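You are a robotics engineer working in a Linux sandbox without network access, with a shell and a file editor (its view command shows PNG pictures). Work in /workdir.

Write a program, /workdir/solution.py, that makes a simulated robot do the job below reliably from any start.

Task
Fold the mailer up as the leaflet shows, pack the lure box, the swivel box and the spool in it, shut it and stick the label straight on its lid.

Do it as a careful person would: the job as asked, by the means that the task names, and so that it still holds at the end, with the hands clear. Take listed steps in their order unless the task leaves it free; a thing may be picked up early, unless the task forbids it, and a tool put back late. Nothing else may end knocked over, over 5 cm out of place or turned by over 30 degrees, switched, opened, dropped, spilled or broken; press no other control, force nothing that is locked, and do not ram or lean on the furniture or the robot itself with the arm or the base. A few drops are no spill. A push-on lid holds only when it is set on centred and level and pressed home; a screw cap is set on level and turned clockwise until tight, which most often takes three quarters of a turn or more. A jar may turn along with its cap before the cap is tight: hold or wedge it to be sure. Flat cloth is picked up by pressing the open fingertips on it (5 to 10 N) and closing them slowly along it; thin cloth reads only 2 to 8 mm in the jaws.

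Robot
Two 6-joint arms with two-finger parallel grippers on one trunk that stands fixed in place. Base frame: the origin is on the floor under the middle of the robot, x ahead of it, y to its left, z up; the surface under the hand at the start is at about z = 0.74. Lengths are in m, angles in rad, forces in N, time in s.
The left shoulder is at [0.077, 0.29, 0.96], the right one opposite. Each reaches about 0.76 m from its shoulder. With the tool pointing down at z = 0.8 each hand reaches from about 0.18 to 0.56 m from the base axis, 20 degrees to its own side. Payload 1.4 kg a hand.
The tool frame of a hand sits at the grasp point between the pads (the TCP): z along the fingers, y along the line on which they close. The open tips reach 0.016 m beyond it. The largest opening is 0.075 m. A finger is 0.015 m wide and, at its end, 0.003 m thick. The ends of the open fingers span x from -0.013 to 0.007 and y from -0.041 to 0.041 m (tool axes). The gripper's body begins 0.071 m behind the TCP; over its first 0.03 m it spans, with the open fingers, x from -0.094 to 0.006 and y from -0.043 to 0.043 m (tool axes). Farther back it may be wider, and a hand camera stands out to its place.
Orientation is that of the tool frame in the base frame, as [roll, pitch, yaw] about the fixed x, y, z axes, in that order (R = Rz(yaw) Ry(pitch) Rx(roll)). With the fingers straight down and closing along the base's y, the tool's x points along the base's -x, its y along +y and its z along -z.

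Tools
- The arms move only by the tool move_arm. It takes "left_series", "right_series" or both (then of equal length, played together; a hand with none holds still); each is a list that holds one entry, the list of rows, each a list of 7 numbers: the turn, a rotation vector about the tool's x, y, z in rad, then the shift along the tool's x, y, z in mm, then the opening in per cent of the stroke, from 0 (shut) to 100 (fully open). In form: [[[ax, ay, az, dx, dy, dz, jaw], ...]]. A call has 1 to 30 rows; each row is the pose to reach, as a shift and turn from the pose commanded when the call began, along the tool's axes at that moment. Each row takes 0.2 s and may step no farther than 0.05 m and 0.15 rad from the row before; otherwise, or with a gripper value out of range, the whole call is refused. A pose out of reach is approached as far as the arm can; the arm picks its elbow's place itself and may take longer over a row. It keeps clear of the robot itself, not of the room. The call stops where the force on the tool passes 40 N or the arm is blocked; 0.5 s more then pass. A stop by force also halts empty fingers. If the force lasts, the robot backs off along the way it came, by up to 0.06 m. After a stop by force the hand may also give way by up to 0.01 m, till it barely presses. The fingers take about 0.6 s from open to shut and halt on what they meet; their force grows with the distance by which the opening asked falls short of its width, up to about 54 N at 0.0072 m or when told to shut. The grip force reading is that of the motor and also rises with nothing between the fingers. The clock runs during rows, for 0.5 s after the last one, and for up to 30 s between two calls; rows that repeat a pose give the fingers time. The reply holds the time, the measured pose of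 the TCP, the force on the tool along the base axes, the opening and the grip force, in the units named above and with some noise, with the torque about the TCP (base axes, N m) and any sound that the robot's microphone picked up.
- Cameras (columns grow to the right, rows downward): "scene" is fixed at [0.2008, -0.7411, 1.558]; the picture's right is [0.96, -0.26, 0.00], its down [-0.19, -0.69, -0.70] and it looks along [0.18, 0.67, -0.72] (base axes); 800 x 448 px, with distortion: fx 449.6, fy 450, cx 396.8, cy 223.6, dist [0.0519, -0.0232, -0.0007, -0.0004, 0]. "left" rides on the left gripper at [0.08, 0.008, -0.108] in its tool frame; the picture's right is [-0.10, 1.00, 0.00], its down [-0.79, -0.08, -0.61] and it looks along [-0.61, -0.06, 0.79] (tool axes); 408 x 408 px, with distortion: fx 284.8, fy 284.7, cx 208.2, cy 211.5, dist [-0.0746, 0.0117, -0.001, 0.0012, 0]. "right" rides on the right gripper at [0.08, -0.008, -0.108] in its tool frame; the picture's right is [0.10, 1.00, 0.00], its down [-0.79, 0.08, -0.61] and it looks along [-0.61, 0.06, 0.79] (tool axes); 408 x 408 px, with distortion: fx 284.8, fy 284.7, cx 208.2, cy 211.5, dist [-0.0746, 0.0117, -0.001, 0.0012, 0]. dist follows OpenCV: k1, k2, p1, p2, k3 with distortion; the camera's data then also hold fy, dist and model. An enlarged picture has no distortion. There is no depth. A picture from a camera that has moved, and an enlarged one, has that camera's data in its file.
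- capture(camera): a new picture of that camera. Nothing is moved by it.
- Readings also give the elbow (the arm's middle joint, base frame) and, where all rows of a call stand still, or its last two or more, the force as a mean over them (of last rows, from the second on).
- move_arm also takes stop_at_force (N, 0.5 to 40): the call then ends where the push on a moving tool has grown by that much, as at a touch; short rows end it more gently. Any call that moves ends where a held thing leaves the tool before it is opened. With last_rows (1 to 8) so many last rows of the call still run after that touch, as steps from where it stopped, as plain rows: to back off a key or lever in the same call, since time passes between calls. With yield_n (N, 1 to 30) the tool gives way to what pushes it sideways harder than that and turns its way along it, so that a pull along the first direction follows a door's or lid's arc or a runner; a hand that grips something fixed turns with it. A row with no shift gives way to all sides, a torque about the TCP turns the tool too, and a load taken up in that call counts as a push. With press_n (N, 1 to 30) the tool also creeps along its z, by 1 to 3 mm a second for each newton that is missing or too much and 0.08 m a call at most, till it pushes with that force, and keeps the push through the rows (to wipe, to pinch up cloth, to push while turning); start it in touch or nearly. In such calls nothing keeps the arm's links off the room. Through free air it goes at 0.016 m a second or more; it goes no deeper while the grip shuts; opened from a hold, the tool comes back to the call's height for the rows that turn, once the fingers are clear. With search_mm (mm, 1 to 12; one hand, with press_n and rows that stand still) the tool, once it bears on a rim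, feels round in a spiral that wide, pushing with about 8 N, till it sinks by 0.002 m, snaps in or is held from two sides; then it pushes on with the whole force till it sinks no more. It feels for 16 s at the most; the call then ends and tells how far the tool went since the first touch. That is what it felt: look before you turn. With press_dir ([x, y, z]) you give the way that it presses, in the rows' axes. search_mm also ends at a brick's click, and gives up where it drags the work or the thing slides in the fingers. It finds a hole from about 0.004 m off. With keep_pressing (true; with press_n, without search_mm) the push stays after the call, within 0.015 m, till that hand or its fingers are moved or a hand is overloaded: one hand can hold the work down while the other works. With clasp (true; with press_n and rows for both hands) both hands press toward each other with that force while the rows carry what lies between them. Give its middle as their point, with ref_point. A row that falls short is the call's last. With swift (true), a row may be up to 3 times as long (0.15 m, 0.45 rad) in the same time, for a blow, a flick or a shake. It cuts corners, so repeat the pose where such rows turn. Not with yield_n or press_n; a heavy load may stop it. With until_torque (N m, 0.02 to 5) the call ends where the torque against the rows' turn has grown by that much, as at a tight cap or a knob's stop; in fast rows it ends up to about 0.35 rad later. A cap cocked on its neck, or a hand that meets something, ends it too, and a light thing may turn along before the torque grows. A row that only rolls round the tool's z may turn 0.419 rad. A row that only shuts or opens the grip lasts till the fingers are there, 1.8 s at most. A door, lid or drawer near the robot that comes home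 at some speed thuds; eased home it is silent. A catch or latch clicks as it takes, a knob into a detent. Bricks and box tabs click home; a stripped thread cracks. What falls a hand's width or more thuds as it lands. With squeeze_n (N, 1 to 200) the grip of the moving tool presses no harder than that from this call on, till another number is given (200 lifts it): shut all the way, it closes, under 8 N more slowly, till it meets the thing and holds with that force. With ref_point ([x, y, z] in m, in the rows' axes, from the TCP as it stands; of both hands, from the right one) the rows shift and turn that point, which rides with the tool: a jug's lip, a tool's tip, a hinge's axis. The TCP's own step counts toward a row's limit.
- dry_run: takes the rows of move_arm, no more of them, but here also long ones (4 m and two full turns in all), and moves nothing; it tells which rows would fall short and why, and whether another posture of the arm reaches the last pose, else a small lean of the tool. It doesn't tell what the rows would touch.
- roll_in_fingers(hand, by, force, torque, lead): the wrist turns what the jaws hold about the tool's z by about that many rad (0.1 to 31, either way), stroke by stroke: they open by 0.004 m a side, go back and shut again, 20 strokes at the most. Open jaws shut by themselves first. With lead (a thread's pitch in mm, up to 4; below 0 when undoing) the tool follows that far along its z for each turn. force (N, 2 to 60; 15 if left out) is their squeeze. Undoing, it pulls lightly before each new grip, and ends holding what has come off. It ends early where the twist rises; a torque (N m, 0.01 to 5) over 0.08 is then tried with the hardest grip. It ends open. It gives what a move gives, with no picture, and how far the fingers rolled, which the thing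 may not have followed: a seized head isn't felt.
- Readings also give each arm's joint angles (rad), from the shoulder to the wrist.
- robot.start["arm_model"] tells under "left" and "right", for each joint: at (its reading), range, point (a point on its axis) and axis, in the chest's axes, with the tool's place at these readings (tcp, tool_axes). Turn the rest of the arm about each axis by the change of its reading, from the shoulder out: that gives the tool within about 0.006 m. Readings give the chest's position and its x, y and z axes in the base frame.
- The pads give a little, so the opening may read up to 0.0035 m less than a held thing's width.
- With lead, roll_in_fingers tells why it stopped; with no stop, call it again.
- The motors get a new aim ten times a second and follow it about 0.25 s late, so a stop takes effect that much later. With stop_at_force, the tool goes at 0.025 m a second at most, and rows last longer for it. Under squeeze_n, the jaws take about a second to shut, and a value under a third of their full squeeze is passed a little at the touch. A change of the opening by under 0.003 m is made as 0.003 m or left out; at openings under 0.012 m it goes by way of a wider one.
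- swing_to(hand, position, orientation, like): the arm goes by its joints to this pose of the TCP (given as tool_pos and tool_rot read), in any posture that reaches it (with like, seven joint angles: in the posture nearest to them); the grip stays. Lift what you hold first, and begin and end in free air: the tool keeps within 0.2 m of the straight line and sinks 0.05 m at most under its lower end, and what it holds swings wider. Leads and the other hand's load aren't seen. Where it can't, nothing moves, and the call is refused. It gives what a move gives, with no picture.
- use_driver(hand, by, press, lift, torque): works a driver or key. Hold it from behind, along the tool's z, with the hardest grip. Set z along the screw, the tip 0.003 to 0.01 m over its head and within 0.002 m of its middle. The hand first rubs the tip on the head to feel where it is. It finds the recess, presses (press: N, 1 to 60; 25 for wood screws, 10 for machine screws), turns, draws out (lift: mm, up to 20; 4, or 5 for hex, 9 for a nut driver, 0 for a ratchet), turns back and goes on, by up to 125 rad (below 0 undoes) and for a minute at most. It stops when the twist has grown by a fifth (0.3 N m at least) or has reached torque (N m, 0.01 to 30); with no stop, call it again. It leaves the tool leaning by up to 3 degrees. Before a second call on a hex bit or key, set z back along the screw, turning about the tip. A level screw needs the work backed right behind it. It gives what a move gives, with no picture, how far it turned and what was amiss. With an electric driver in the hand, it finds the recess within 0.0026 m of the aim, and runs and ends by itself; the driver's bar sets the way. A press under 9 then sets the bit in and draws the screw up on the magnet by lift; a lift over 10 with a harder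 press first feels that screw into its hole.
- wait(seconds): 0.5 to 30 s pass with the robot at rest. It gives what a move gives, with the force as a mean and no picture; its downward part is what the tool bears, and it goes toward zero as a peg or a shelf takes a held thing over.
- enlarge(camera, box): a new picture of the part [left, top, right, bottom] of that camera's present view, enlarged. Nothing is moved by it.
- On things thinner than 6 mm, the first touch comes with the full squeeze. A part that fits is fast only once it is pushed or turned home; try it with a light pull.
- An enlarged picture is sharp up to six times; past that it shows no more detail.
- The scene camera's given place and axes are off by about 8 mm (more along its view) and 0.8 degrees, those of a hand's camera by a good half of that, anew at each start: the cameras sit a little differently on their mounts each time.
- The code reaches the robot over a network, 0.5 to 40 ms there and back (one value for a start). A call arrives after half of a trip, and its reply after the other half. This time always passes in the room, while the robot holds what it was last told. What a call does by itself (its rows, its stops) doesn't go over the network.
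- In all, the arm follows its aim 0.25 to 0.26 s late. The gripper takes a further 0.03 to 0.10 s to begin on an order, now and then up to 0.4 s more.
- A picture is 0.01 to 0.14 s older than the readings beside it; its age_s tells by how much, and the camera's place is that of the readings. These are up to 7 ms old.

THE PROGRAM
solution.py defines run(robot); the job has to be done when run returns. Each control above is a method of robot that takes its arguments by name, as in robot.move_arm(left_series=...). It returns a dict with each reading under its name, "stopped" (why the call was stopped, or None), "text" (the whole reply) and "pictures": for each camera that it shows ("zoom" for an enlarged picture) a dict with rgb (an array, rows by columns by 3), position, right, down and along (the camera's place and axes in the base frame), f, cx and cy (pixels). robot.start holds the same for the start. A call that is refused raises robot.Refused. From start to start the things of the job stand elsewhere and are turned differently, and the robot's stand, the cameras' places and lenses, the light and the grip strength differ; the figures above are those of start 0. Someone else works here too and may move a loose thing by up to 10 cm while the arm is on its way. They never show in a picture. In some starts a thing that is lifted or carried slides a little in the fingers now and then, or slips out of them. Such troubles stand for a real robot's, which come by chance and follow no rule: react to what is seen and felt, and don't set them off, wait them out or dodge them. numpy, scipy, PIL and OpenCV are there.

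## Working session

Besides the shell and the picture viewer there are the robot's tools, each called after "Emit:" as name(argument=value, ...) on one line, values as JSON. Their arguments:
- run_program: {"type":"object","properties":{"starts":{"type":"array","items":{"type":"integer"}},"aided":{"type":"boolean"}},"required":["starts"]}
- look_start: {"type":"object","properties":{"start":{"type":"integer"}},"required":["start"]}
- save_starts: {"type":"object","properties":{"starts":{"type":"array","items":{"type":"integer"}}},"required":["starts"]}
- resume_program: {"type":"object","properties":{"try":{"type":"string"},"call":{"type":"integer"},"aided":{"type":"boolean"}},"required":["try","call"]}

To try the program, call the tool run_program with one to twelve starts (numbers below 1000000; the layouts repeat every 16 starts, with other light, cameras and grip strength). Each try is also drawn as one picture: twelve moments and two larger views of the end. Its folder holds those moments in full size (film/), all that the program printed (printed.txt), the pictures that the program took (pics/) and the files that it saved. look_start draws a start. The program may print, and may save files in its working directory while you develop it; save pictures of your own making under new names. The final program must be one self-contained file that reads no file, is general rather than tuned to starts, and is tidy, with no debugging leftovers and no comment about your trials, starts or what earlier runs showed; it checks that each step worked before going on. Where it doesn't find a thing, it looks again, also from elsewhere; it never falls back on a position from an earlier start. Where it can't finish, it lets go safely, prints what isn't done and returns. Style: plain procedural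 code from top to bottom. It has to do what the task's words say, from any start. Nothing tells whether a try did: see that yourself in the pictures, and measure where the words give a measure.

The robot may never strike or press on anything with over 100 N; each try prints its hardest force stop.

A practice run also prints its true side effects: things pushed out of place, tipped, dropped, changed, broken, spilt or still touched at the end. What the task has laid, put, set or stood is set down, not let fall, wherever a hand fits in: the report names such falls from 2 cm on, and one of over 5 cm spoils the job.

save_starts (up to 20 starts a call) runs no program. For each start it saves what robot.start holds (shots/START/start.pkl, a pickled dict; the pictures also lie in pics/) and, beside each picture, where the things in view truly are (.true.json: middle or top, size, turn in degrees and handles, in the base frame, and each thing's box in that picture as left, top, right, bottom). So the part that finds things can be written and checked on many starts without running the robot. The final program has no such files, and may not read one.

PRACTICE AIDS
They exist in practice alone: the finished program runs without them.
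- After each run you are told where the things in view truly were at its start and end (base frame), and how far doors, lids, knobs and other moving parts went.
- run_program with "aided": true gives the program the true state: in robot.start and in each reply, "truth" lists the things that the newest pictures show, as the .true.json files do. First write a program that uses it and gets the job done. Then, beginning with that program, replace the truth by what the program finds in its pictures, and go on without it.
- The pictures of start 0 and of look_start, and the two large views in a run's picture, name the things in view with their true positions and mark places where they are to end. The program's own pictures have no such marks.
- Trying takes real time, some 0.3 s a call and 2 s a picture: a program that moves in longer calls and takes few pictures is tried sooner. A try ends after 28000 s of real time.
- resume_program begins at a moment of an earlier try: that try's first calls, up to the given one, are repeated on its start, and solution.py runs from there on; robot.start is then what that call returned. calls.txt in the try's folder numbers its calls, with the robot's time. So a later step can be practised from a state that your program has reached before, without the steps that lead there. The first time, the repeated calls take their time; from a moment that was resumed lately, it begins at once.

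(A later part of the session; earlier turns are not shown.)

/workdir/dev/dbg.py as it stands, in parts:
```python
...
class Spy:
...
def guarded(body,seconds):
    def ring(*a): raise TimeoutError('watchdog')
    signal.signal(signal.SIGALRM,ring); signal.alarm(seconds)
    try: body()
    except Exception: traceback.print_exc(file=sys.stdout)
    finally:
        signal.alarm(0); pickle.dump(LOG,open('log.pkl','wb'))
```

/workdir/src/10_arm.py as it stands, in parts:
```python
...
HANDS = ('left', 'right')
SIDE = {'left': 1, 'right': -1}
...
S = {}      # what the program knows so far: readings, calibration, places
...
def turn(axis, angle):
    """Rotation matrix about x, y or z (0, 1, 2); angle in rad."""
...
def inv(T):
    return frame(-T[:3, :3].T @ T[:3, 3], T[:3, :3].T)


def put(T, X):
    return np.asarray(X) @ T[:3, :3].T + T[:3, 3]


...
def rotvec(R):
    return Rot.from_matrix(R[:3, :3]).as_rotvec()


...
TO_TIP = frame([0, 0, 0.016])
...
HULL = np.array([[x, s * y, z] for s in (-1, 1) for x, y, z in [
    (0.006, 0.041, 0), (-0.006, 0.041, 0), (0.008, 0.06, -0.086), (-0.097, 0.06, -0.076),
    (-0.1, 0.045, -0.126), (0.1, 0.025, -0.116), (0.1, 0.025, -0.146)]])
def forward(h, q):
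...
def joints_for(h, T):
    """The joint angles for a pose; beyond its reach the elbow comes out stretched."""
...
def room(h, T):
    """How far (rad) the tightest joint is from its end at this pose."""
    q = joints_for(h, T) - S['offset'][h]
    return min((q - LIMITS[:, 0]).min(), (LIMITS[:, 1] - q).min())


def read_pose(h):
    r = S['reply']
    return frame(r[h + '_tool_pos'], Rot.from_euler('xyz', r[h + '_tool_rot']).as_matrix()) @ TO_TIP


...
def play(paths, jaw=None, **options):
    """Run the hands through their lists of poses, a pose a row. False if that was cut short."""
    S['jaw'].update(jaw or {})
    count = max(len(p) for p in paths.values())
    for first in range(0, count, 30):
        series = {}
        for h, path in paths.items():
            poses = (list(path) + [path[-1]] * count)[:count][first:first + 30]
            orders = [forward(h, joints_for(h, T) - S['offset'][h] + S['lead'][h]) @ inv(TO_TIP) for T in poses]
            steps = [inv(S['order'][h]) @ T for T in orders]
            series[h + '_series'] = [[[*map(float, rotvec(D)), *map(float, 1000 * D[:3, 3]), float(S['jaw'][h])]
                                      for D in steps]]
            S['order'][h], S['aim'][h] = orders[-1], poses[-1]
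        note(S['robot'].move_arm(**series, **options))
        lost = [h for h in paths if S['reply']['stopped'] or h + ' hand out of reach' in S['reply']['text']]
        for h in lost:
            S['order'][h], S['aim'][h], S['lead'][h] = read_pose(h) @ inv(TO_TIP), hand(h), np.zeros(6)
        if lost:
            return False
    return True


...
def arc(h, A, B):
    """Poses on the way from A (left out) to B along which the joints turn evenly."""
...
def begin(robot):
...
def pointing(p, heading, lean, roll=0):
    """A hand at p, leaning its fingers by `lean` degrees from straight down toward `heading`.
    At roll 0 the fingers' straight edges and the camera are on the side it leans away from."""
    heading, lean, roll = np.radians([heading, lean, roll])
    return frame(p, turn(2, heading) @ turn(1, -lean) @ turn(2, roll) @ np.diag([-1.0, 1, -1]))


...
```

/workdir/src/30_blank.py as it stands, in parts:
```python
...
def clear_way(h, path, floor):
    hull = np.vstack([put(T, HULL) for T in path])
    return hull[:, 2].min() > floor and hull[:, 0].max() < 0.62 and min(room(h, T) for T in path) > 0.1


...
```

```bash
cd /workdir; cat > dev/e6.py <<'EOF'
def run(robot):
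    begin(Spy(robot))
    def body():
        rng=np.random.default_rng(0)
        for k in range(14):
            T={}
            for h in HANDS:
                for _ in range(2000):
                    t=pointing([rng.uniform(.3,.55),SIDE[h]*rng.uniform(.1,.2),rng.uniform(.86,.9)],-SIDE[h]*rng.uniform(-20,90),rng.uniform(0,50),rng.uniform(-100,100))
                    if room(h,t)>0.25 and clear_way(h,arc(h,S['aim'][h],t),0.83) and (SIDE[h]*put(t,HULL)[:,1]).min()>0.06: T[h]=t; break
                else: T[h]=S['aim'][h]
            play({h:arc(h,S['aim'][h],T[h]) for h in HANDS})
            sg={h:rng.choice([-1,1],6) for h in HANDS}
            for s,amp,n in ((1,3,3),(1,.5,1),(1,.5,1),(1,.2,1),(1,1,4),(-1,4.5,4),(-1,.5,1),(-1,.2,1),(-1,.5,3)):
                P={}
                for h in HANDS:
                    q=joints_for(h,S['aim'][h]); P[h]=[forward(h,q+np.radians(s*amp*sg[h])*(i+1)/n) for i in range(n)]
                play(P)
            play({h:[S['aim'][h]]*3 for h in HANDS})
    guarded(body,400)
EOF
cat src/10_arm.py src/20_cam.py src/30_blank.py dev/dbg.py dev/e6.py > solution.py
cat > /tmp/fr.py <<'EOF'
import sys; sys.path.insert(0,'/workdir')
from solution import *
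import glob
def grav(h,q):
    s=SIDE[h]; R=turn(2,-s*q[0]); P=[np.array([0.06,0.3*s,0.96])+R@[0.02,0,0]]; ax=R@[0,1,0]
    for angle, link in ((q[1], [0, 0, 0.264]), (q[2] - np.pi / 2, [0.245, 0, 0.06]), (q[3], [0.074, 0, 0])):
        R=R@turn(1,angle); P.append(P[-1]+R@link)
    T=forward(h,q); a5=s*R[:,2]
    ms=[(1.47,(P[0]+P[1])/2,1),(0.98,(P[1]+P[2])/2,2),(0.47,(P[2]+P[3])/2,3),(0.4,P[3],4),(0.7,put(T,[-.044,0,-.116]),5)]
    t=np.zeros(6)
    for j,(c,a) in {1:(P[0],ax),2:(P[1],ax),3:(P[2],ax),4:(P[3],a5)}.items():
        t[j]=sum(np.cross(x-c,[0,0,-9.81*m])@a for m,x,k in ms if k>=j)
    return t
for d in sorted(glob.glob(sys.argv[1]+'*')):
  L=[l for l in pickle.load(open(d+'/log.pkl','rb')) if l['name']=='move_arm']
  for h in HANDS:
    Q=[];C=[]
    for l in L:
        S['reply']=l['r']; Q.append(joints_for(h,read_pose(h))); C.append(joints_for(h,l['order'][h]@TO_TIP))
    Q=np.degrees(Q); C=np.degrees(C); G=np.array([grav(h,np.radians(q)) for q in Q]); E=C-Q
    dC=np.diff(C,axis=0,prepend=C[:1]); dQ=np.diff(Q,axis=0,prepend=Q[:1])
    if h=='left' and len(sys.argv)>2:
        for i in range(11,34): print(dC[i].round(1),E[i].round(2))
    print(d[-8:],h)
    for j in range(6):
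        m=(np.abs(dQ[:,j])>0.08)&(np.abs(dC).max(1)<5)&(np.sign(dQ[:,j])==np.sign(dC[:,j])); s=np.sign(dC[m,j])
        A=np.c_[np.ones(m.sum()),s]; x0=np.linalg.lstsq(A,E[m,j],rcond=None)[0]; r0=(A@x0-E[m,j]).std()
        g=G[m,j]; A=np.c_[A,g,s*abs(g)]; x=np.linalg.lstsq(A,E[m,j],rcond=None)[0]
        print('  ',j,m.sum(),x0,'%.2f |'%r0,x,'%.2f'%(A@x-E[m,j]).std(),'g %.1f+-%.1f'%(g.mean(),g.std()))
EOF
```

```text
(no output)
```

Emit:
run_program(starts=[2,5], aided=true)

```text
start 2: the program ran to its end; ended at 197 s after 154 calls; force stops 0; side effects: none; picture: runs/009_start2/film.png
truly, at the start (base frame, m): mailer middle [0.468, -0.023, 0.741], turned -80.0 degrees; lure box middle [0.467, 0.388, 0.748], turned -25.0 degrees; mailer inside top [0.472, -0.023, 0.743], turned -80.0 degrees; swivel box middle [0.696, 0.338, 0.748], turned -46.0 degrees; spool middle [0.581, 0.271, 0.748], turned 166.0 degrees; label middle [0.647, -0.343, 0.815], turned -63.0 degrees; mailer left inner wall middle [0.432, 0.182, 0.741], turned to 0.0 degrees (shut 90.0, open 0.0); mailer front wall middle [0.386, -0.038, 0.741], turned to -0.0 degrees (shut 90.0, open 0.0); mailer left wall top middle [0.439, 0.144, 0.741], turned to 0.0 degrees (shut 90.0, open 0.0); mailer left front ear middle [0.368, 0.072, 0.741], turned to -0.0 degrees (shut 90.0, open 0.0); mailer right front ear middle [0.406, -0.147, 0.741], turned to -0.0 degrees (shut 90.0, open 0.0); mailer left outer wall middle [0.446, 0.105, 0.741], turned to -0.0 degrees (shut 90.0, open 0.0); mailer left back ear middle [0.53, 0.1, 0.741], turned to 0.0 degrees (shut 90.0, open 0.0); mailer right outer wall middle [0.49, -0.151, 0.741], turned to -0.0 degrees (shut 90.0,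 open 0.0); mailer right wall top middle [0.497, -0.191, 0.741], turned to 0.0 degrees (shut 90.0, open 0.0); mailer back wall middle [0.551, -0.009, 0.741], turned to -0.0 degrees (shut 90.0, open 0.0)
truly, at the end (base frame, m): mailer middle [0.468, -0.023, 0.741], turned -80.0 degrees; lure box middle [0.467, 0.388, 0.748], turned -25.0 degrees; mailer inside top [0.472, -0.023, 0.743], turned -80.0 degrees; swivel box middle [0.696, 0.338, 0.748], turned -46.0 degrees; spool middle [0.581, 0.271, 0.748], turned 166.0 degrees; label middle [0.647, -0.343, 0.815], turned -63.0 degrees; mailer right wall top middle [0.497, -0.191, 0.741], turned to 0.0 degrees (shut 90.0, open 0.0); mailer right outer wall middle [0.49, -0.151, 0.741], turned to -0.0 degrees (shut 90.0, open 0.0); mailer right front ear middle [0.406, -0.147, 0.741], turned to -0.0 degrees (shut 90.0, open 0.0); mailer right inner wall middle [0.504, -0.229, 0.741], turned to 0.0 degrees (shut 90.0, open 0.0); mailer right back ear middle [0.568, -0.118, 0.741], turned to 0.0 degrees (shut 90.0, open 0.0); mailer left inner wall middle [0.432, 0.182, 0.741], turned to 0.0 degrees (shut 90.0, open 0.0); mailer left front ear middle [0.368, 0.072, 0.741], turned to -0.0 degrees (shut 90.0, open 0.0); mailer left wall top middle [0.439, 0.144, 0.741], turned to 0.0 degrees (shut 90.0, open 0.0); mailer front wall middle [0.386, -0.038, 0.741], turned to -0.0 degrees (shut 90.0, open 0.0); mailer left outer wall middle [0.446, 0.105, 0.741], turned to -0.0 degrees (shut 90.0, open 0.0)
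truly, parts that move: mailer left inner wall turns from 90 (shut) to 0 (open) degrees: 0 at the start, 0 to 0 on the way, 0 at the end; mailer front wall turns from 90 (shut) to 0 (open) degrees: -0 at the start, -0 to -0 on the way, -0 at the end; mailer left wall top turns from 90 (shut) to 0 (open) degrees: 0 at the start, 0 to 0 on the way, 0 at the end; mailer left front ear turns from 90 (shut) to 0 (open) degrees: -0 at the start, -0 to -0 on the way, -0 at the end; mailer right front ear turns from 90 (shut) to 0 (open) degrees: -0 at the start, -0 to -0 on the way, -0 at the end; mailer left outer wall turns from 90 (shut) to 0 (open) degrees: -0 at the start, -0 to -0 on the way, -0 at the end; mailer left back ear turns from 90 (shut) to 0 (open) degrees: 0 at the start, 0 to 0 on the way, 0 at the end; mailer right outer wall turns from 90 (shut) to 0 (open) degrees: -0 at the start, -0 to -0 on the way, -0 at the end

start 5: the program ran to its end; ended at 196 s after 154 calls; force stops 0; side effects: none; picture: runs/009_start5/film.png
truly, at the start (base frame, m): mailer middle [0.428, -0.165, 0.741], turned -49.0 degrees; lure box middle [0.413, 0.134, 0.748], turned -22.0 degrees; mailer inside top [0.431, -0.162, 0.743], turned -49.0 degrees; swivel box middle [0.597, 0.122, 0.748], turned 15.0 degrees; spool middle [0.527, 0.292, 0.748], turned 44.0 degrees; label middle [0.396, -0.54, 0.815], turned -66.0 degrees; mailer left inner wall middle [0.293, -0.006, 0.741], turned to 0.0 degrees (shut 90.0, open 0.0); mailer left wall top middle [0.318, -0.036, 0.741], turned to 0.0 degrees (shut 90.0, open 0.0); mailer front wall middle [0.365, -0.219, 0.741], turned to -0.0 degrees (shut 90.0, open 0.0); mailer left back ear middle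 [0.419, -0.027, 0.741], turned to 0.0 degrees (shut 90.0, open 0.0); mailer left outer wall middle [0.344, -0.066, 0.741], turned to -0.0 degrees (shut 90.0, open 0.0); mailer left lid wing middle [0.483, 0.024, 0.741], turned to 0.0 degrees (shut 90.0, open 0.0); mailer right front ear middle [0.438, -0.303, 0.741], turned to -0.0 degrees (shut 90.0, open 0.0); mailer left front ear middle [0.294, -0.134, 0.741], turned to -0.0 degrees (shut 90.0, open 0.0); mailer right outer wall middle [0.513, -0.264, 0.741], turned to -0.0 degrees (shut 90.0, open 0.0); mailer right wall top middle [0.539, -0.294, 0.741], turned to 0.0 degrees (shut 90.0, open 0.0)
truly, at the end (base frame, m): mailer middle [0.428, -0.165, 0.741], turned -49.0 degrees; lure box middle [0.413, 0.134, 0.748], turned -22.0 degrees; mailer inside top [0.431, -0.162, 0.743], turned -49.0 degrees; swivel box middle [0.597, 0.122, 0.748], turned 15.0 degrees; spool middle [0.527, 0.292, 0.748], turned 44.0 degrees; label middle [0.396, -0.54, 0.815], turned -66.0 degrees; mailer back wall middle [0.492, -0.11, 0.741], turned to -0.0 degrees (shut 90.0, open 0.0); mailer right outer wall middle [0.513, -0.264, 0.741], turned to -0.0 degrees (shut 90.0, open 0.0); mailer front wall middle [0.365, -0.219, 0.741], turned to -0.0 degrees (shut 90.0, open 0.0); mailer right back ear middle [0.563, -0.196, 0.741], turned to 0.0 degrees (shut 90.0, open 0.0); mailer right wall top middle [0.539, -0.294, 0.741], turned to 0.0 degrees (shut 90.0, open 0.0); mailer lid middle [0.555, -0.057, 0.741], turned to -0.0 degrees (shut 90.0, open 0.0); mailer left back ear middle [0.419, -0.027, 0.741], turned to 0.0 degrees (shut 90.0, open 0.0); mailer left outer wall middle [0.344, -0.066, 0.741], turned to -0.0 degrees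 (shut 90.0, open 0.0); mailer right lid wing middle [0.624, -0.14, 0.741], turned to 0.0 degrees (shut 90.0, open 0.0); mailer left front ear middle [0.294, -0.134, 0.741], turned to -0.0 degrees (shut 90.0, open 0.0)
truly, parts that move: mailer left inner wall turns from 90 (shut) to 0 (open) degrees: 0 at the start, 0 to 0 on the way, 0 at the end; mailer left wall top turns from 90 (shut) to 0 (open) degrees: 0 at the start, 0 to 0 on the way, 0 at the end; mailer front wall turns from 90 (shut) to 0 (open) degrees: -0 at the start, -0 to -0 on the way, -0 at the end; mailer left back ear turns from 90 (shut) to 0 (open) degrees: 0 at the start, 0 to 0 on the way, 0 at the end; mailer left outer wall turns from 90 (shut) to 0 (open) degrees: -0 at the start, -0 to -0 on the way, -0 at the end; mailer left lid wing turns from 90 (shut) to 0 (open) degrees: 0 at the start, 0 to 0 on the way, 0 at the end; mailer right front ear turns from 90 (shut) to 0 (open) degrees: -0 at the start, -0 to -0 on the way, -0 at the end; mailer left front ear turns from 90 (shut) to 0 (open) degrees: -0 at the start, -0 to -0 on the way, -0 at the end
```

```bash
cd /workdir; timeout 100 python3 /tmp/fr.py runs/009 v | awk 'NR<=37 || NR>60'
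```

```text
[ 35.3 -51.5  72.8 -46.8  60.  -12.3] [ 0.44 -1.06  1.23 -2.57  2.05 -1.03]
[ 3. -3.  3. -3.  3. -3.] [ 0.43 -1.01  1.12 -1.49  1.01 -1.02]
[ 0.5 -0.5  0.5 -0.5  0.5 -0.5] [ 0.34 -0.65  0.78 -1.25  0.84 -0.79]
[ 0.5 -0.5  0.5 -0.5  0.5 -0.5] [ 0.46 -0.96  1.23 -1.4   0.92 -0.86]
[ 0.2 -0.2  0.2 -0.2  0.2 -0.2] [ 0.57 -0.79  0.83 -1.07  1.   -0.64]
[ 1. -1.  1. -1.  1. -1.] [ 0.45 -0.73  0.96 -1.15  1.02 -0.62]
[-4.5  4.5 -4.5  4.5 -4.5  4.5] [-0.59  0.3  -0.86  1.02 -1.17  0.7 ]
[-0.5  0.5 -0.5  0.5 -0.5  0.5] [-0.69  0.39 -1.04  0.73 -1.07  0.28]
[-0.2  0.2 -0.2  0.2 -0.2  0.2] [-0.34  0.37 -0.99  0.89 -0.65  0.51]
[-0.5  0.5 -0.5  0.5 -0.5  0.5] [-0.59  0.58 -1.25  0.9  -0.75  0.57]
[0. 0. 0. 0. 0. 0.] [-0.58  0.54 -1.19  0.83 -0.71  0.55]
[-43.4  19.7 -19.6   5.9 -38.4 134.4] [-0.38  1.01 -1.21  0.67 -1.24  2.06]
[-3. -3. -3.  3.  3.  3.] [-0.32 -1.1  -0.77  0.81  0.73  0.86]
[-0.5 -0.5 -0.5  0.5  0.5  0.5] [-0.4  -1.03 -1.06  0.79  0.65  0.58]
[-0.5 -0.5 -0.5  0.5  0.5  0.5] [-0.35 -1.14 -0.67  0.39  0.76  0.65]
[-0.2 -0.2 -0.2  0.2  0.2  0.2] [-0.39 -1.1  -0.83  0.52  0.71  0.71]
[-1. -1. -1.  1.  1.  1.] [-0.47 -0.93 -1.15  0.82  0.47  0.41]
[ 4.5  4.5  4.5 -4.5 -4.5 -4.5] [ 0.49  0.62  0.88 -1.33 -1.05 -0.81]
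[ 0.5  0.5  0.5 -0.5 -0.5 -0.5] [ 0.41  0.59  1.18 -1.27 -0.91 -0.75]
[ 0.2  0.2  0.2 -0.2 -0.2 -0.2] [ 0.19  0.73  0.83 -0.93 -1.03 -0.89]
[ 0.5  0.5  0.5 -0.5 -0.5 -0.5] [ 0.54  0.81  0.86 -0.97 -0.91 -0.63]
[0. 0. 0. 0. 0. 0.] [ 0.41  0.76  0.89 -0.96 -0.86 -0.54]
[ -0.4  28.6 -42.1  23.6  -0.6 -25.6] [ 0.22  1.18 -1.25  0.84 -0.57 -0.41]
9_start2 left
   0 122 [-0.016  0.44 ] 0.10 | [-0.016  0.44   0.     0.   ] 0.10 g 0.0+-0.0
   1 115 [-0.156  1.074] 0.31 | [-0.095  0.388 -0.011  0.096] 0.14 g 7.2+-2.8
   2 118 [-0.094  0.856] 0.21 | [-0.32   0.524  0.044  0.064] 0.21 g 5.3+-0.2
   3 115 [-0.14   0.914] 0.29 | [-0.027  0.575 -0.159  0.554] 0.23 g 0.6+-0.3
   4 123 [-0.115  0.851] 0.20 | [-0.08   0.744 -0.475  1.124] 0.17 g 0.1+-0.1
   5 119 [-0.054  0.652] 0.16 | [-0.054  0.652  0.     0.   ] 0.16 g 0.0+-0.0
9_start2 right
   0 123 [-0.001  0.445] 0.10 | [-0.001  0.445  0.     0.   ] 0.10 g 0.0+-0.0
   1 116 [-0.214  1.18 ] 0.23 | [-0.063  0.301 -0.018  0.107] 0.13 g 8.2+-1.8
   2 114 [-0.106  0.943] 0.22 | [-0.033 -0.659 -0.01   0.304] 0.21 g 5.3+-0.2
   3 120 [-0.042  0.913] 0.22 | [-0.043  0.739  0.019  0.343] 0.20 g 0.5+-0.3
   4 124 [-0.067  0.827] 0.17 | [-0.046  0.753 -0.254  1.205] 0.16 g 0.0+-0.1
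   5 125 [-0.001  0.601] 0.15 | [-0.001  0.601  0.     0.   ] 0.15 g 0.0+-0.0
9_start5 left
   0 120 [-0.061  0.402] 0.13 | [-0.061  0.402  0.     0.   ] 0.13 g 0.0+-0.0
   1 118 [-0.06   1.209] 0.31 | [ 0.063  0.513 -0.018  0.096] 0.15 g 7.3+-2.8
   2 121 [-0.17   0.865] 0.21 | [-0.832  0.301  0.127  0.108] 0.21 g 5.3+-0.2
   3 119 [-0.168  0.852] 0.24 | [-0.063  0.6   -0.156  0.41 ] 0.21 g 0.6+-0.3
   4 122 [-0.039  0.801] 0.19 | [-0.032  0.749 -0.076  0.554] 0.19 g 0.1+-0.1
   5 121 [-0.077  0.747] 0.18 | [-0.077  0.747  0.     0.   ] 0.18 g 0.0+-0.0
9_start5 right
   0 120 [0.011 0.338] 0.11 | [0.011 0.338 0.    0.   ] 0.11 g 0.0+-0.0
   1 117 [-0.248  1.161] 0.25 | [-0.072  0.353 -0.022  0.099] 0.16 g 8.2+-1.9
   2 120 [-0.116  0.898] 0.21 | [-0.323  0.021  0.041  0.166] 0.21 g 5.3+-0.2
   3 115 [-0.018  0.797] 0.24 | [-0.092  0.614  0.156  0.366] 0.21 g 0.5+-0.3
   4 123 [-0.049  0.681] 0.17 | [-0.049  0.62   0.124  1.056] 0.16 g 0.0+-0.1
   5 123 [-0.009  0.63 ] 0.17 | [-0.009  0.63   0.     0.   ] 0.17 g 0.0+-0.0
```

```bash
cd /workdir; cat > /tmp/a.py <<'EOF'
import sys; sys.argv=['','nothing']
exec(open('/tmp/fr.py').read())
def jac(h,q):
    T=forward(h,q)@inv(TO_TIP); J=[]
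    for j in range(6):
        d=np.zeros(6); d[j]=1e-5; U=forward(h,q+d)@inv(TO_TIP); J.append(np.r_[U[:3,3]-T[:3,3],rotvec(U[:3,:3]@T[:3,:3].T)]/1e-5)
    return np.array(J).T
L=[l for l in pickle.load(open('runs/008_start0/log.pkl','rb')) if l['name']=='move_arm']
for l in L[-26:-15]:
    h='left'; S['reply']=r=l['r']; q=joints_for(h,read_pose(h)); e=joints_for(h,l['order'][h]@TO_TIP)-q
    print(np.degrees(e).round(2),(-jac(h,q).T@np.r_[r[h+'_contact_force'],r[h+'_wrist_torque']]).round(2))
L=[l for l in pickle.load(open('runs/009_start2/log.pkl','rb')) if l['name']=='move_arm']
E=[];T=[];G=[];Q=[]
for l in L:
    h='left'; S['reply']=r=l['r']; q=joints_for(h,read_pose(h)); E.append(joints_for(h,l['order'][h]@TO_TIP)-q); T.append(-jac(h,q).T@np.r_[r[h+'_contact_force'],r[h+'_wrist_torque']]); G.append(grav(h,q)); Q.append(q)
E,T,G,Q=map(np.array,(E,T,G,Q))
print([ (round(float(np.polyfit(E[:,j],T[:,j],1)[0]),1),round(float(np.corrcoef(E[:,j],T[:,j])[0,1]),2)) for j in range(6)])
f=Q[:,1]+Q[:,2]-np.pi/2; p=f+Q[:,3]
for j,A in ((1,np.c_[np.sin(Q[:,1]),np.ones(len(Q)),np.cos(p)]),(3,np.c_[np.cos(p)*np.sin(Q[:,4])]),(4,np.c_[np.sin(p)*np.cos(Q[:,4])])):
    x=np.linalg.lstsq(A,G[:,j],rcond=None)[0]; print(j,x,(A@x-G[:,j]).std())
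EOF
python3 /tmp/a.py
```

```text
[-0.06  1.34  0.55 -0.86  0.33 -0.73] [-0.32  1.12  0.6   0.02  0.19 -0.08]
[-0.05  1.43  0.48 -0.88  0.33 -0.73] [-0.02  0.85  0.53  0.05  0.04 -0.04]
[-0.04  1.63  0.58 -1.3   0.33 -0.71] [ 0.1   1.21  0.4  -0.21 -0.02  0.  ]
[-0.02  2.24  0.69 -2.02  0.33 -0.7 ] [-0.31  2.04  0.65 -0.35  0.13 -0.07]
[-0.09  2.77  0.96 -2.93  0.3  -0.76] [-0.17  2.98  0.69 -0.71  0.11 -0.08]
[-0.1   1.54  0.72 -1.39  0.33 -0.67] [ 0.01  2.82  1.2  -0.14  0.   -0.03]
[-0.12  0.33  0.43  0.1   0.33 -0.68] [ 0.03  1.85  0.79 -0.1   0.01 -0.06]
[-0.15 -0.82  0.08  1.6   0.32 -0.71] [ 0.01 -0.01  0.11  0.13  0.02  0.01]
[-0.1  -1.51 -0.93  1.81  0.3  -0.63] [-0.09 -0.49 -0.38 -0.08  0.09 -0.05]
[-0.23 -1.04  0.8   0.68  0.48  0.81] [-0.25  0.3   1.43  1.08  0.17  0.01]
[-0.22 -1.07  0.71  0.46  0.47  0.65] [-0.26  0.16  1.04  0.84  0.17  0.01]
[(15.5, 0.35), (3.3, 0.12), (67.6, 0.92), (-3.1, -0.07), (0.4, 0.04), (1.0, 0.13)]
1 [8.845 4.817 0.869] 0.14602872503317105
3 [1.465] 0.02670383014743119
4 [0.455] 1.0690759231764087e-16
```

```bash
cd /workdir; ls; ls src dev runs; cat src/10_arm.py
```

```text
dev
pics
runs
shots
solution.py
src
start0
v
dev:
base0.py
dbg.py
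e1.py
e2.py
e3.py
e4.py
e5.py
e6.py
kin.py
mont.py
vis0.py

runs:
002_start9
003_start9
004_start9
005_start8
006_start14
007_start0
007_start15
007_start2
007_start8
008_start0
009_start2
009_start5

src:
10_arm.py
20_cam.py
30_blank.py
import numpy as np
import cv2
from scipy.optimize import least_squares
from scipy.spatial.transform import Rotation as Rot

TABLE = 0.74
HANDS = ('left', 'right')
SIDE = {'left': 1, 'right': -1}
OTHER = {'left': 'right', 'right': 'left'}
UP = np.array([0, 0, 1.0])

S = {}      # what the program knows so far: readings, calibration, places


class Failed(Exception):
    """A step did not work and cannot be put right."""


# ---------------------------------------------------------------- poses

def unit(v):
    return np.asarray(v, float) / np.linalg.norm(v)


def turn(axis, angle):
    """Rotation matrix about x, y or z (0, 1, 2); angle in rad."""
    c, s = np.cos(angle), np.sin(angle)
    i, j = (axis + 1) % 3, (axis + 2) % 3
    R = np.eye(3)
    R[i, i], R[i, j], R[j, i], R[j, j] = c, -s, s, c
    return R


def frame(p=(0, 0, 0), R=np.eye(3)):
    T = np.eye(4)
    T[:3, :3], T[:3, 3] = R, p
    return T


def small(v):
    """The pose of a rotation vector followed by a shift."""
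    return frame(v[3:6], cv2.Rodrigues(np.array(v[:3], float))[0])


def flat(x, y, yaw, z=TABLE):
    return frame([x, y, z], turn(2, yaw))


def inv(T):
    return frame(-T[:3, :3].T @ T[:3, 3], T[:3, :3].T)


def put(T, X):
    return np.asarray(X) @ T[:3, :3].T + T[:3, 3]


def shifted(T, d):
    return frame(T[:3, 3] + d, T[:3, :3])


def rotvec(R):
    return Rot.from_matrix(R[:3, :3]).as_rotvec()


def yaw_of(T):
    return np.arctan2(T[1, 0], T[0, 0])


def wrap(a, period=2 * np.pi):
    return (a + period / 2) % period - period / 2


# ---------------------------------------------------------------- arms
# A hand's pose is that of its fingertips' middle, with the tool's axes.

TO_TIP = frame([0, 0, 0.016])
WRIST_TO_TIP = np.array([0.044, 0, 0.1823])
TOOL_AT_ZERO = np.array([[0, 0, 1.0], [0, 1, 0], [-1, 0, 0]])
LIMITS = np.array([[-2.5, 2.5], [-1.536, 2.059], [0.45, 3.054], [-1.536, 1.536], [0.035, 3.107], [-2.059, 2.059]])
PLAY = np.radians(0.1)
# The corners of the open gripper and of its camera.
HULL = np.array([[x, s * y, z] for s in (-1, 1) for x, y, z in [
    (0.006, 0.041, 0), (-0.006, 0.041, 0), (0.008, 0.06, -0.086), (-0.097, 0.06, -0.076),
    (-0.1, 0.045, -0.126), (0.1, 0.025, -0.116), (0.1, 0.025, -0.146)]])


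def forward(h, q):
    s = SIDE[h]
    R = turn(2, -s * q[0])
    p = np.array([0.06, 0.3 * s, 0.96]) + R @ [0.02, 0, 0]
    for angle, link in ((q[1], [0, 0, 0.264]), (q[2] - np.pi / 2, [0.245, 0, 0.06]), (q[3], [0.074, 0, 0])):
        R = R @ turn(1, angle)
        p = p + R @ link
    R = R @ turn(2, s * (q[4] - np.pi / 2)) @ turn(0, -s * q[5]) @ TOOL_AT_ZERO
    return frame(p + R @ WRIST_TO_TIP, R)


def joints_for(h, T):
    """The joint angles for a pose; beyond its reach the elbow comes out stretched."""
    s = SIDE[h]
    w = T[:3, 3] - T[:3, :3] @ WRIST_TO_TIP - [0.06, 0.3 * s, 0.96]
    swing = np.arctan2(w[1], w[0])
    M = turn(2, -swing) @ T[:3, :3] @ TOOL_AT_ZERO.T
    pitch = wrap(np.arctan2(-M[2, 0], M[0, 0]) - np.pi / 2) + np.pi / 2
    x, z = np.hypot(w[0], w[1]) - 0.02 - 0.074 * np.cos(pitch), w[2] + 0.074 * np.sin(pitch)
    upper, fore = 0.264, np.hypot(0.245, 0.06)
    bend = np.arccos(np.clip((x * x + z * z - upper ** 2 - fore ** 2) / (2 * upper * fore), -1, 1))
    shoulder = np.arctan2(x, z) - np.arctan2(fore * np.sin(bend), upper + fore * np.cos(bend))
    elbow = bend + np.arctan2(0.06, 0.245)
    return np.array([-s * swing, shoulder, elbow, pitch - shoulder - elbow + np.pi / 2,
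                     np.pi / 2 + s * np.arcsin(np.clip(M[1, 0], -1, 1)), -s * np.arctan2(-M[1, 2], M[1, 1])])


def room(h, T):
    """How far (rad) the tightest joint is from its end at this pose."""
    q = joints_for(h, T) - S['offset'][h]
    return min((q - LIMITS[:, 0]).min(), (LIMITS[:, 1] - q).min())


def read_pose(h):
    r = S['reply']
    return frame(r[h + '_tool_pos'], Rot.from_euler('xyz', r[h + '_tool_rot']).as_matrix()) @ TO_TIP


def hand(h):
    """Where the hand truly is, by its calibrated readings."""
    return forward(h, joints_for(h, read_pose(h)) + S['offset'][h] - PLAY * S['way'][h])


def note(reply):
    for h in HANDS:
        moved = np.delete(np.array(reply[h + '_joint angles']) - S['reply'][h + '_joint angles'], 2)
        S['way'][h] = np.clip(S['way'][h] + moved / 0.004, -1, 1)
    S['reply'] = reply


def play(paths, jaw=None, **options):
    """Run the hands through their lists of poses, a pose a row. False if that was cut short."""
    S['jaw'].update(jaw or {})
    count = max(len(p) for p in paths.values())
    for first in range(0, count, 30):
        series = {}
        for h, path in paths.items():
            poses = (list(path) + [path[-1]] * count)[:count][first:first + 30]
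            orders = [forward(h, joints_for(h, T) - S['offset'][h] + S['lead'][h]) @ inv(TO_TIP) for T in poses]
            steps = [inv(S['order'][h]) @ T for T in orders]
            series[h + '_series'] = [[[*map(float, rotvec(D)), *map(float, 1000 * D[:3, 3]), float(S['jaw'][h])]
                                      for D in steps]]
            S['order'][h], S['aim'][h] = orders[-1], poses[-1]
        note(S['robot'].move_arm(**series, **options))
        lost = [h for h in paths if S['reply']['stopped'] or h + ' hand out of reach' in S['reply']['text']]
        for h in lost:
            S['order'][h], S['aim'][h], S['lead'][h] = read_pose(h) @ inv(TO_TIP), hand(h), np.zeros(6)
        if lost:
            return False
    return True


def line(A, B, step=0.02, swing=0.09):
    """Poses on the straight way from A (left out) to B."""
    v, d = rotvec(inv(A) @ B), B[:3, 3] - A[:3, 3]
    n = int(max(1, np.ceil(np.linalg.norm(d) / step), np.ceil(np.linalg.norm(v) / swing)))
    return [frame(A[:3, 3] + d * k / n, A[:3, :3] @ cv2.Rodrigues(v * k / n)[0]) for k in range(1, n + 1)]


def lines(A, stops, step=0.02, swing=0.09):
    return [T for a, b in zip([A] + list(stops), stops) for T in line(a, b, step, swing)]


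def arc(h, A, B):
    """Poses on the way from A (left out) to B along which the joints turn evenly."""
    a, b = joints_for(h, A), joints_for(h, B)
    coarse = [forward(h, a + (b - a) * k / 8) for k in range(9)]
    n = 8 * max(max(np.linalg.norm(P[:3, 3] - Q[:3, 3]) / 0.024, np.linalg.norm(rotvec(inv(P) @ Q)) / 0.11)
                for P, Q in zip(coarse, coarse[1:]))
    n = int(max(n, np.abs(b - a).max() / 0.11)) + 1
    return [forward(h, a + (b - a) * k / n) for k in range(1, n + 1)]


def move(h, *stops, step=0.02, jaw=None, rest=0, **options):
    """Move one hand in straight lines through the stops."""
    path = lines(S['aim'][h], stops, step)
    return play({h: path + path[-1:] * rest}, None if jaw is None else {h: jaw}, **options)


def grip(h, jaw, **options):
    """Set the opening (per cent) and return the width that is reached."""
    play({h: [S['aim'][h]] * 5}, {h: jaw}, **options)
    return S['reply'][h + '_grip_width']


def begin(robot):
    S.update(robot=robot, reply=robot.start)
    for key in ('offset', 'way', 'lead'):
        S[key] = {h: np.zeros(6) for h in HANDS}
    S['aim'] = {h: read_pose(h) for h in HANDS}
    S['order'] = {h: read_pose(h) @ inv(TO_TIP) for h in HANDS}
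    S['jaw'] = {h: 100 for h in HANDS}
    S['mount'] = {h: MOUNT[h] for h in HANDS}
    S['scene'] = np.eye(4)


def pointing(p, heading, lean, roll=0):
    """A hand at p, leaning its fingers by `lean` degrees from straight down toward `heading`.
    At roll 0 the fingers' straight edges and the camera are on the side it leans away from."""
    heading, lean, roll = np.radians([heading, lean, roll])
    return frame(p, turn(2, heading) @ turn(1, -lean) @ turn(2, roll) @ np.diag([-1.0, 1, -1]))


def parked(h):
    return pointing([0.27, 0.44 * SIDE[h], 0.93], 34 * SIDE[h], 0)
```

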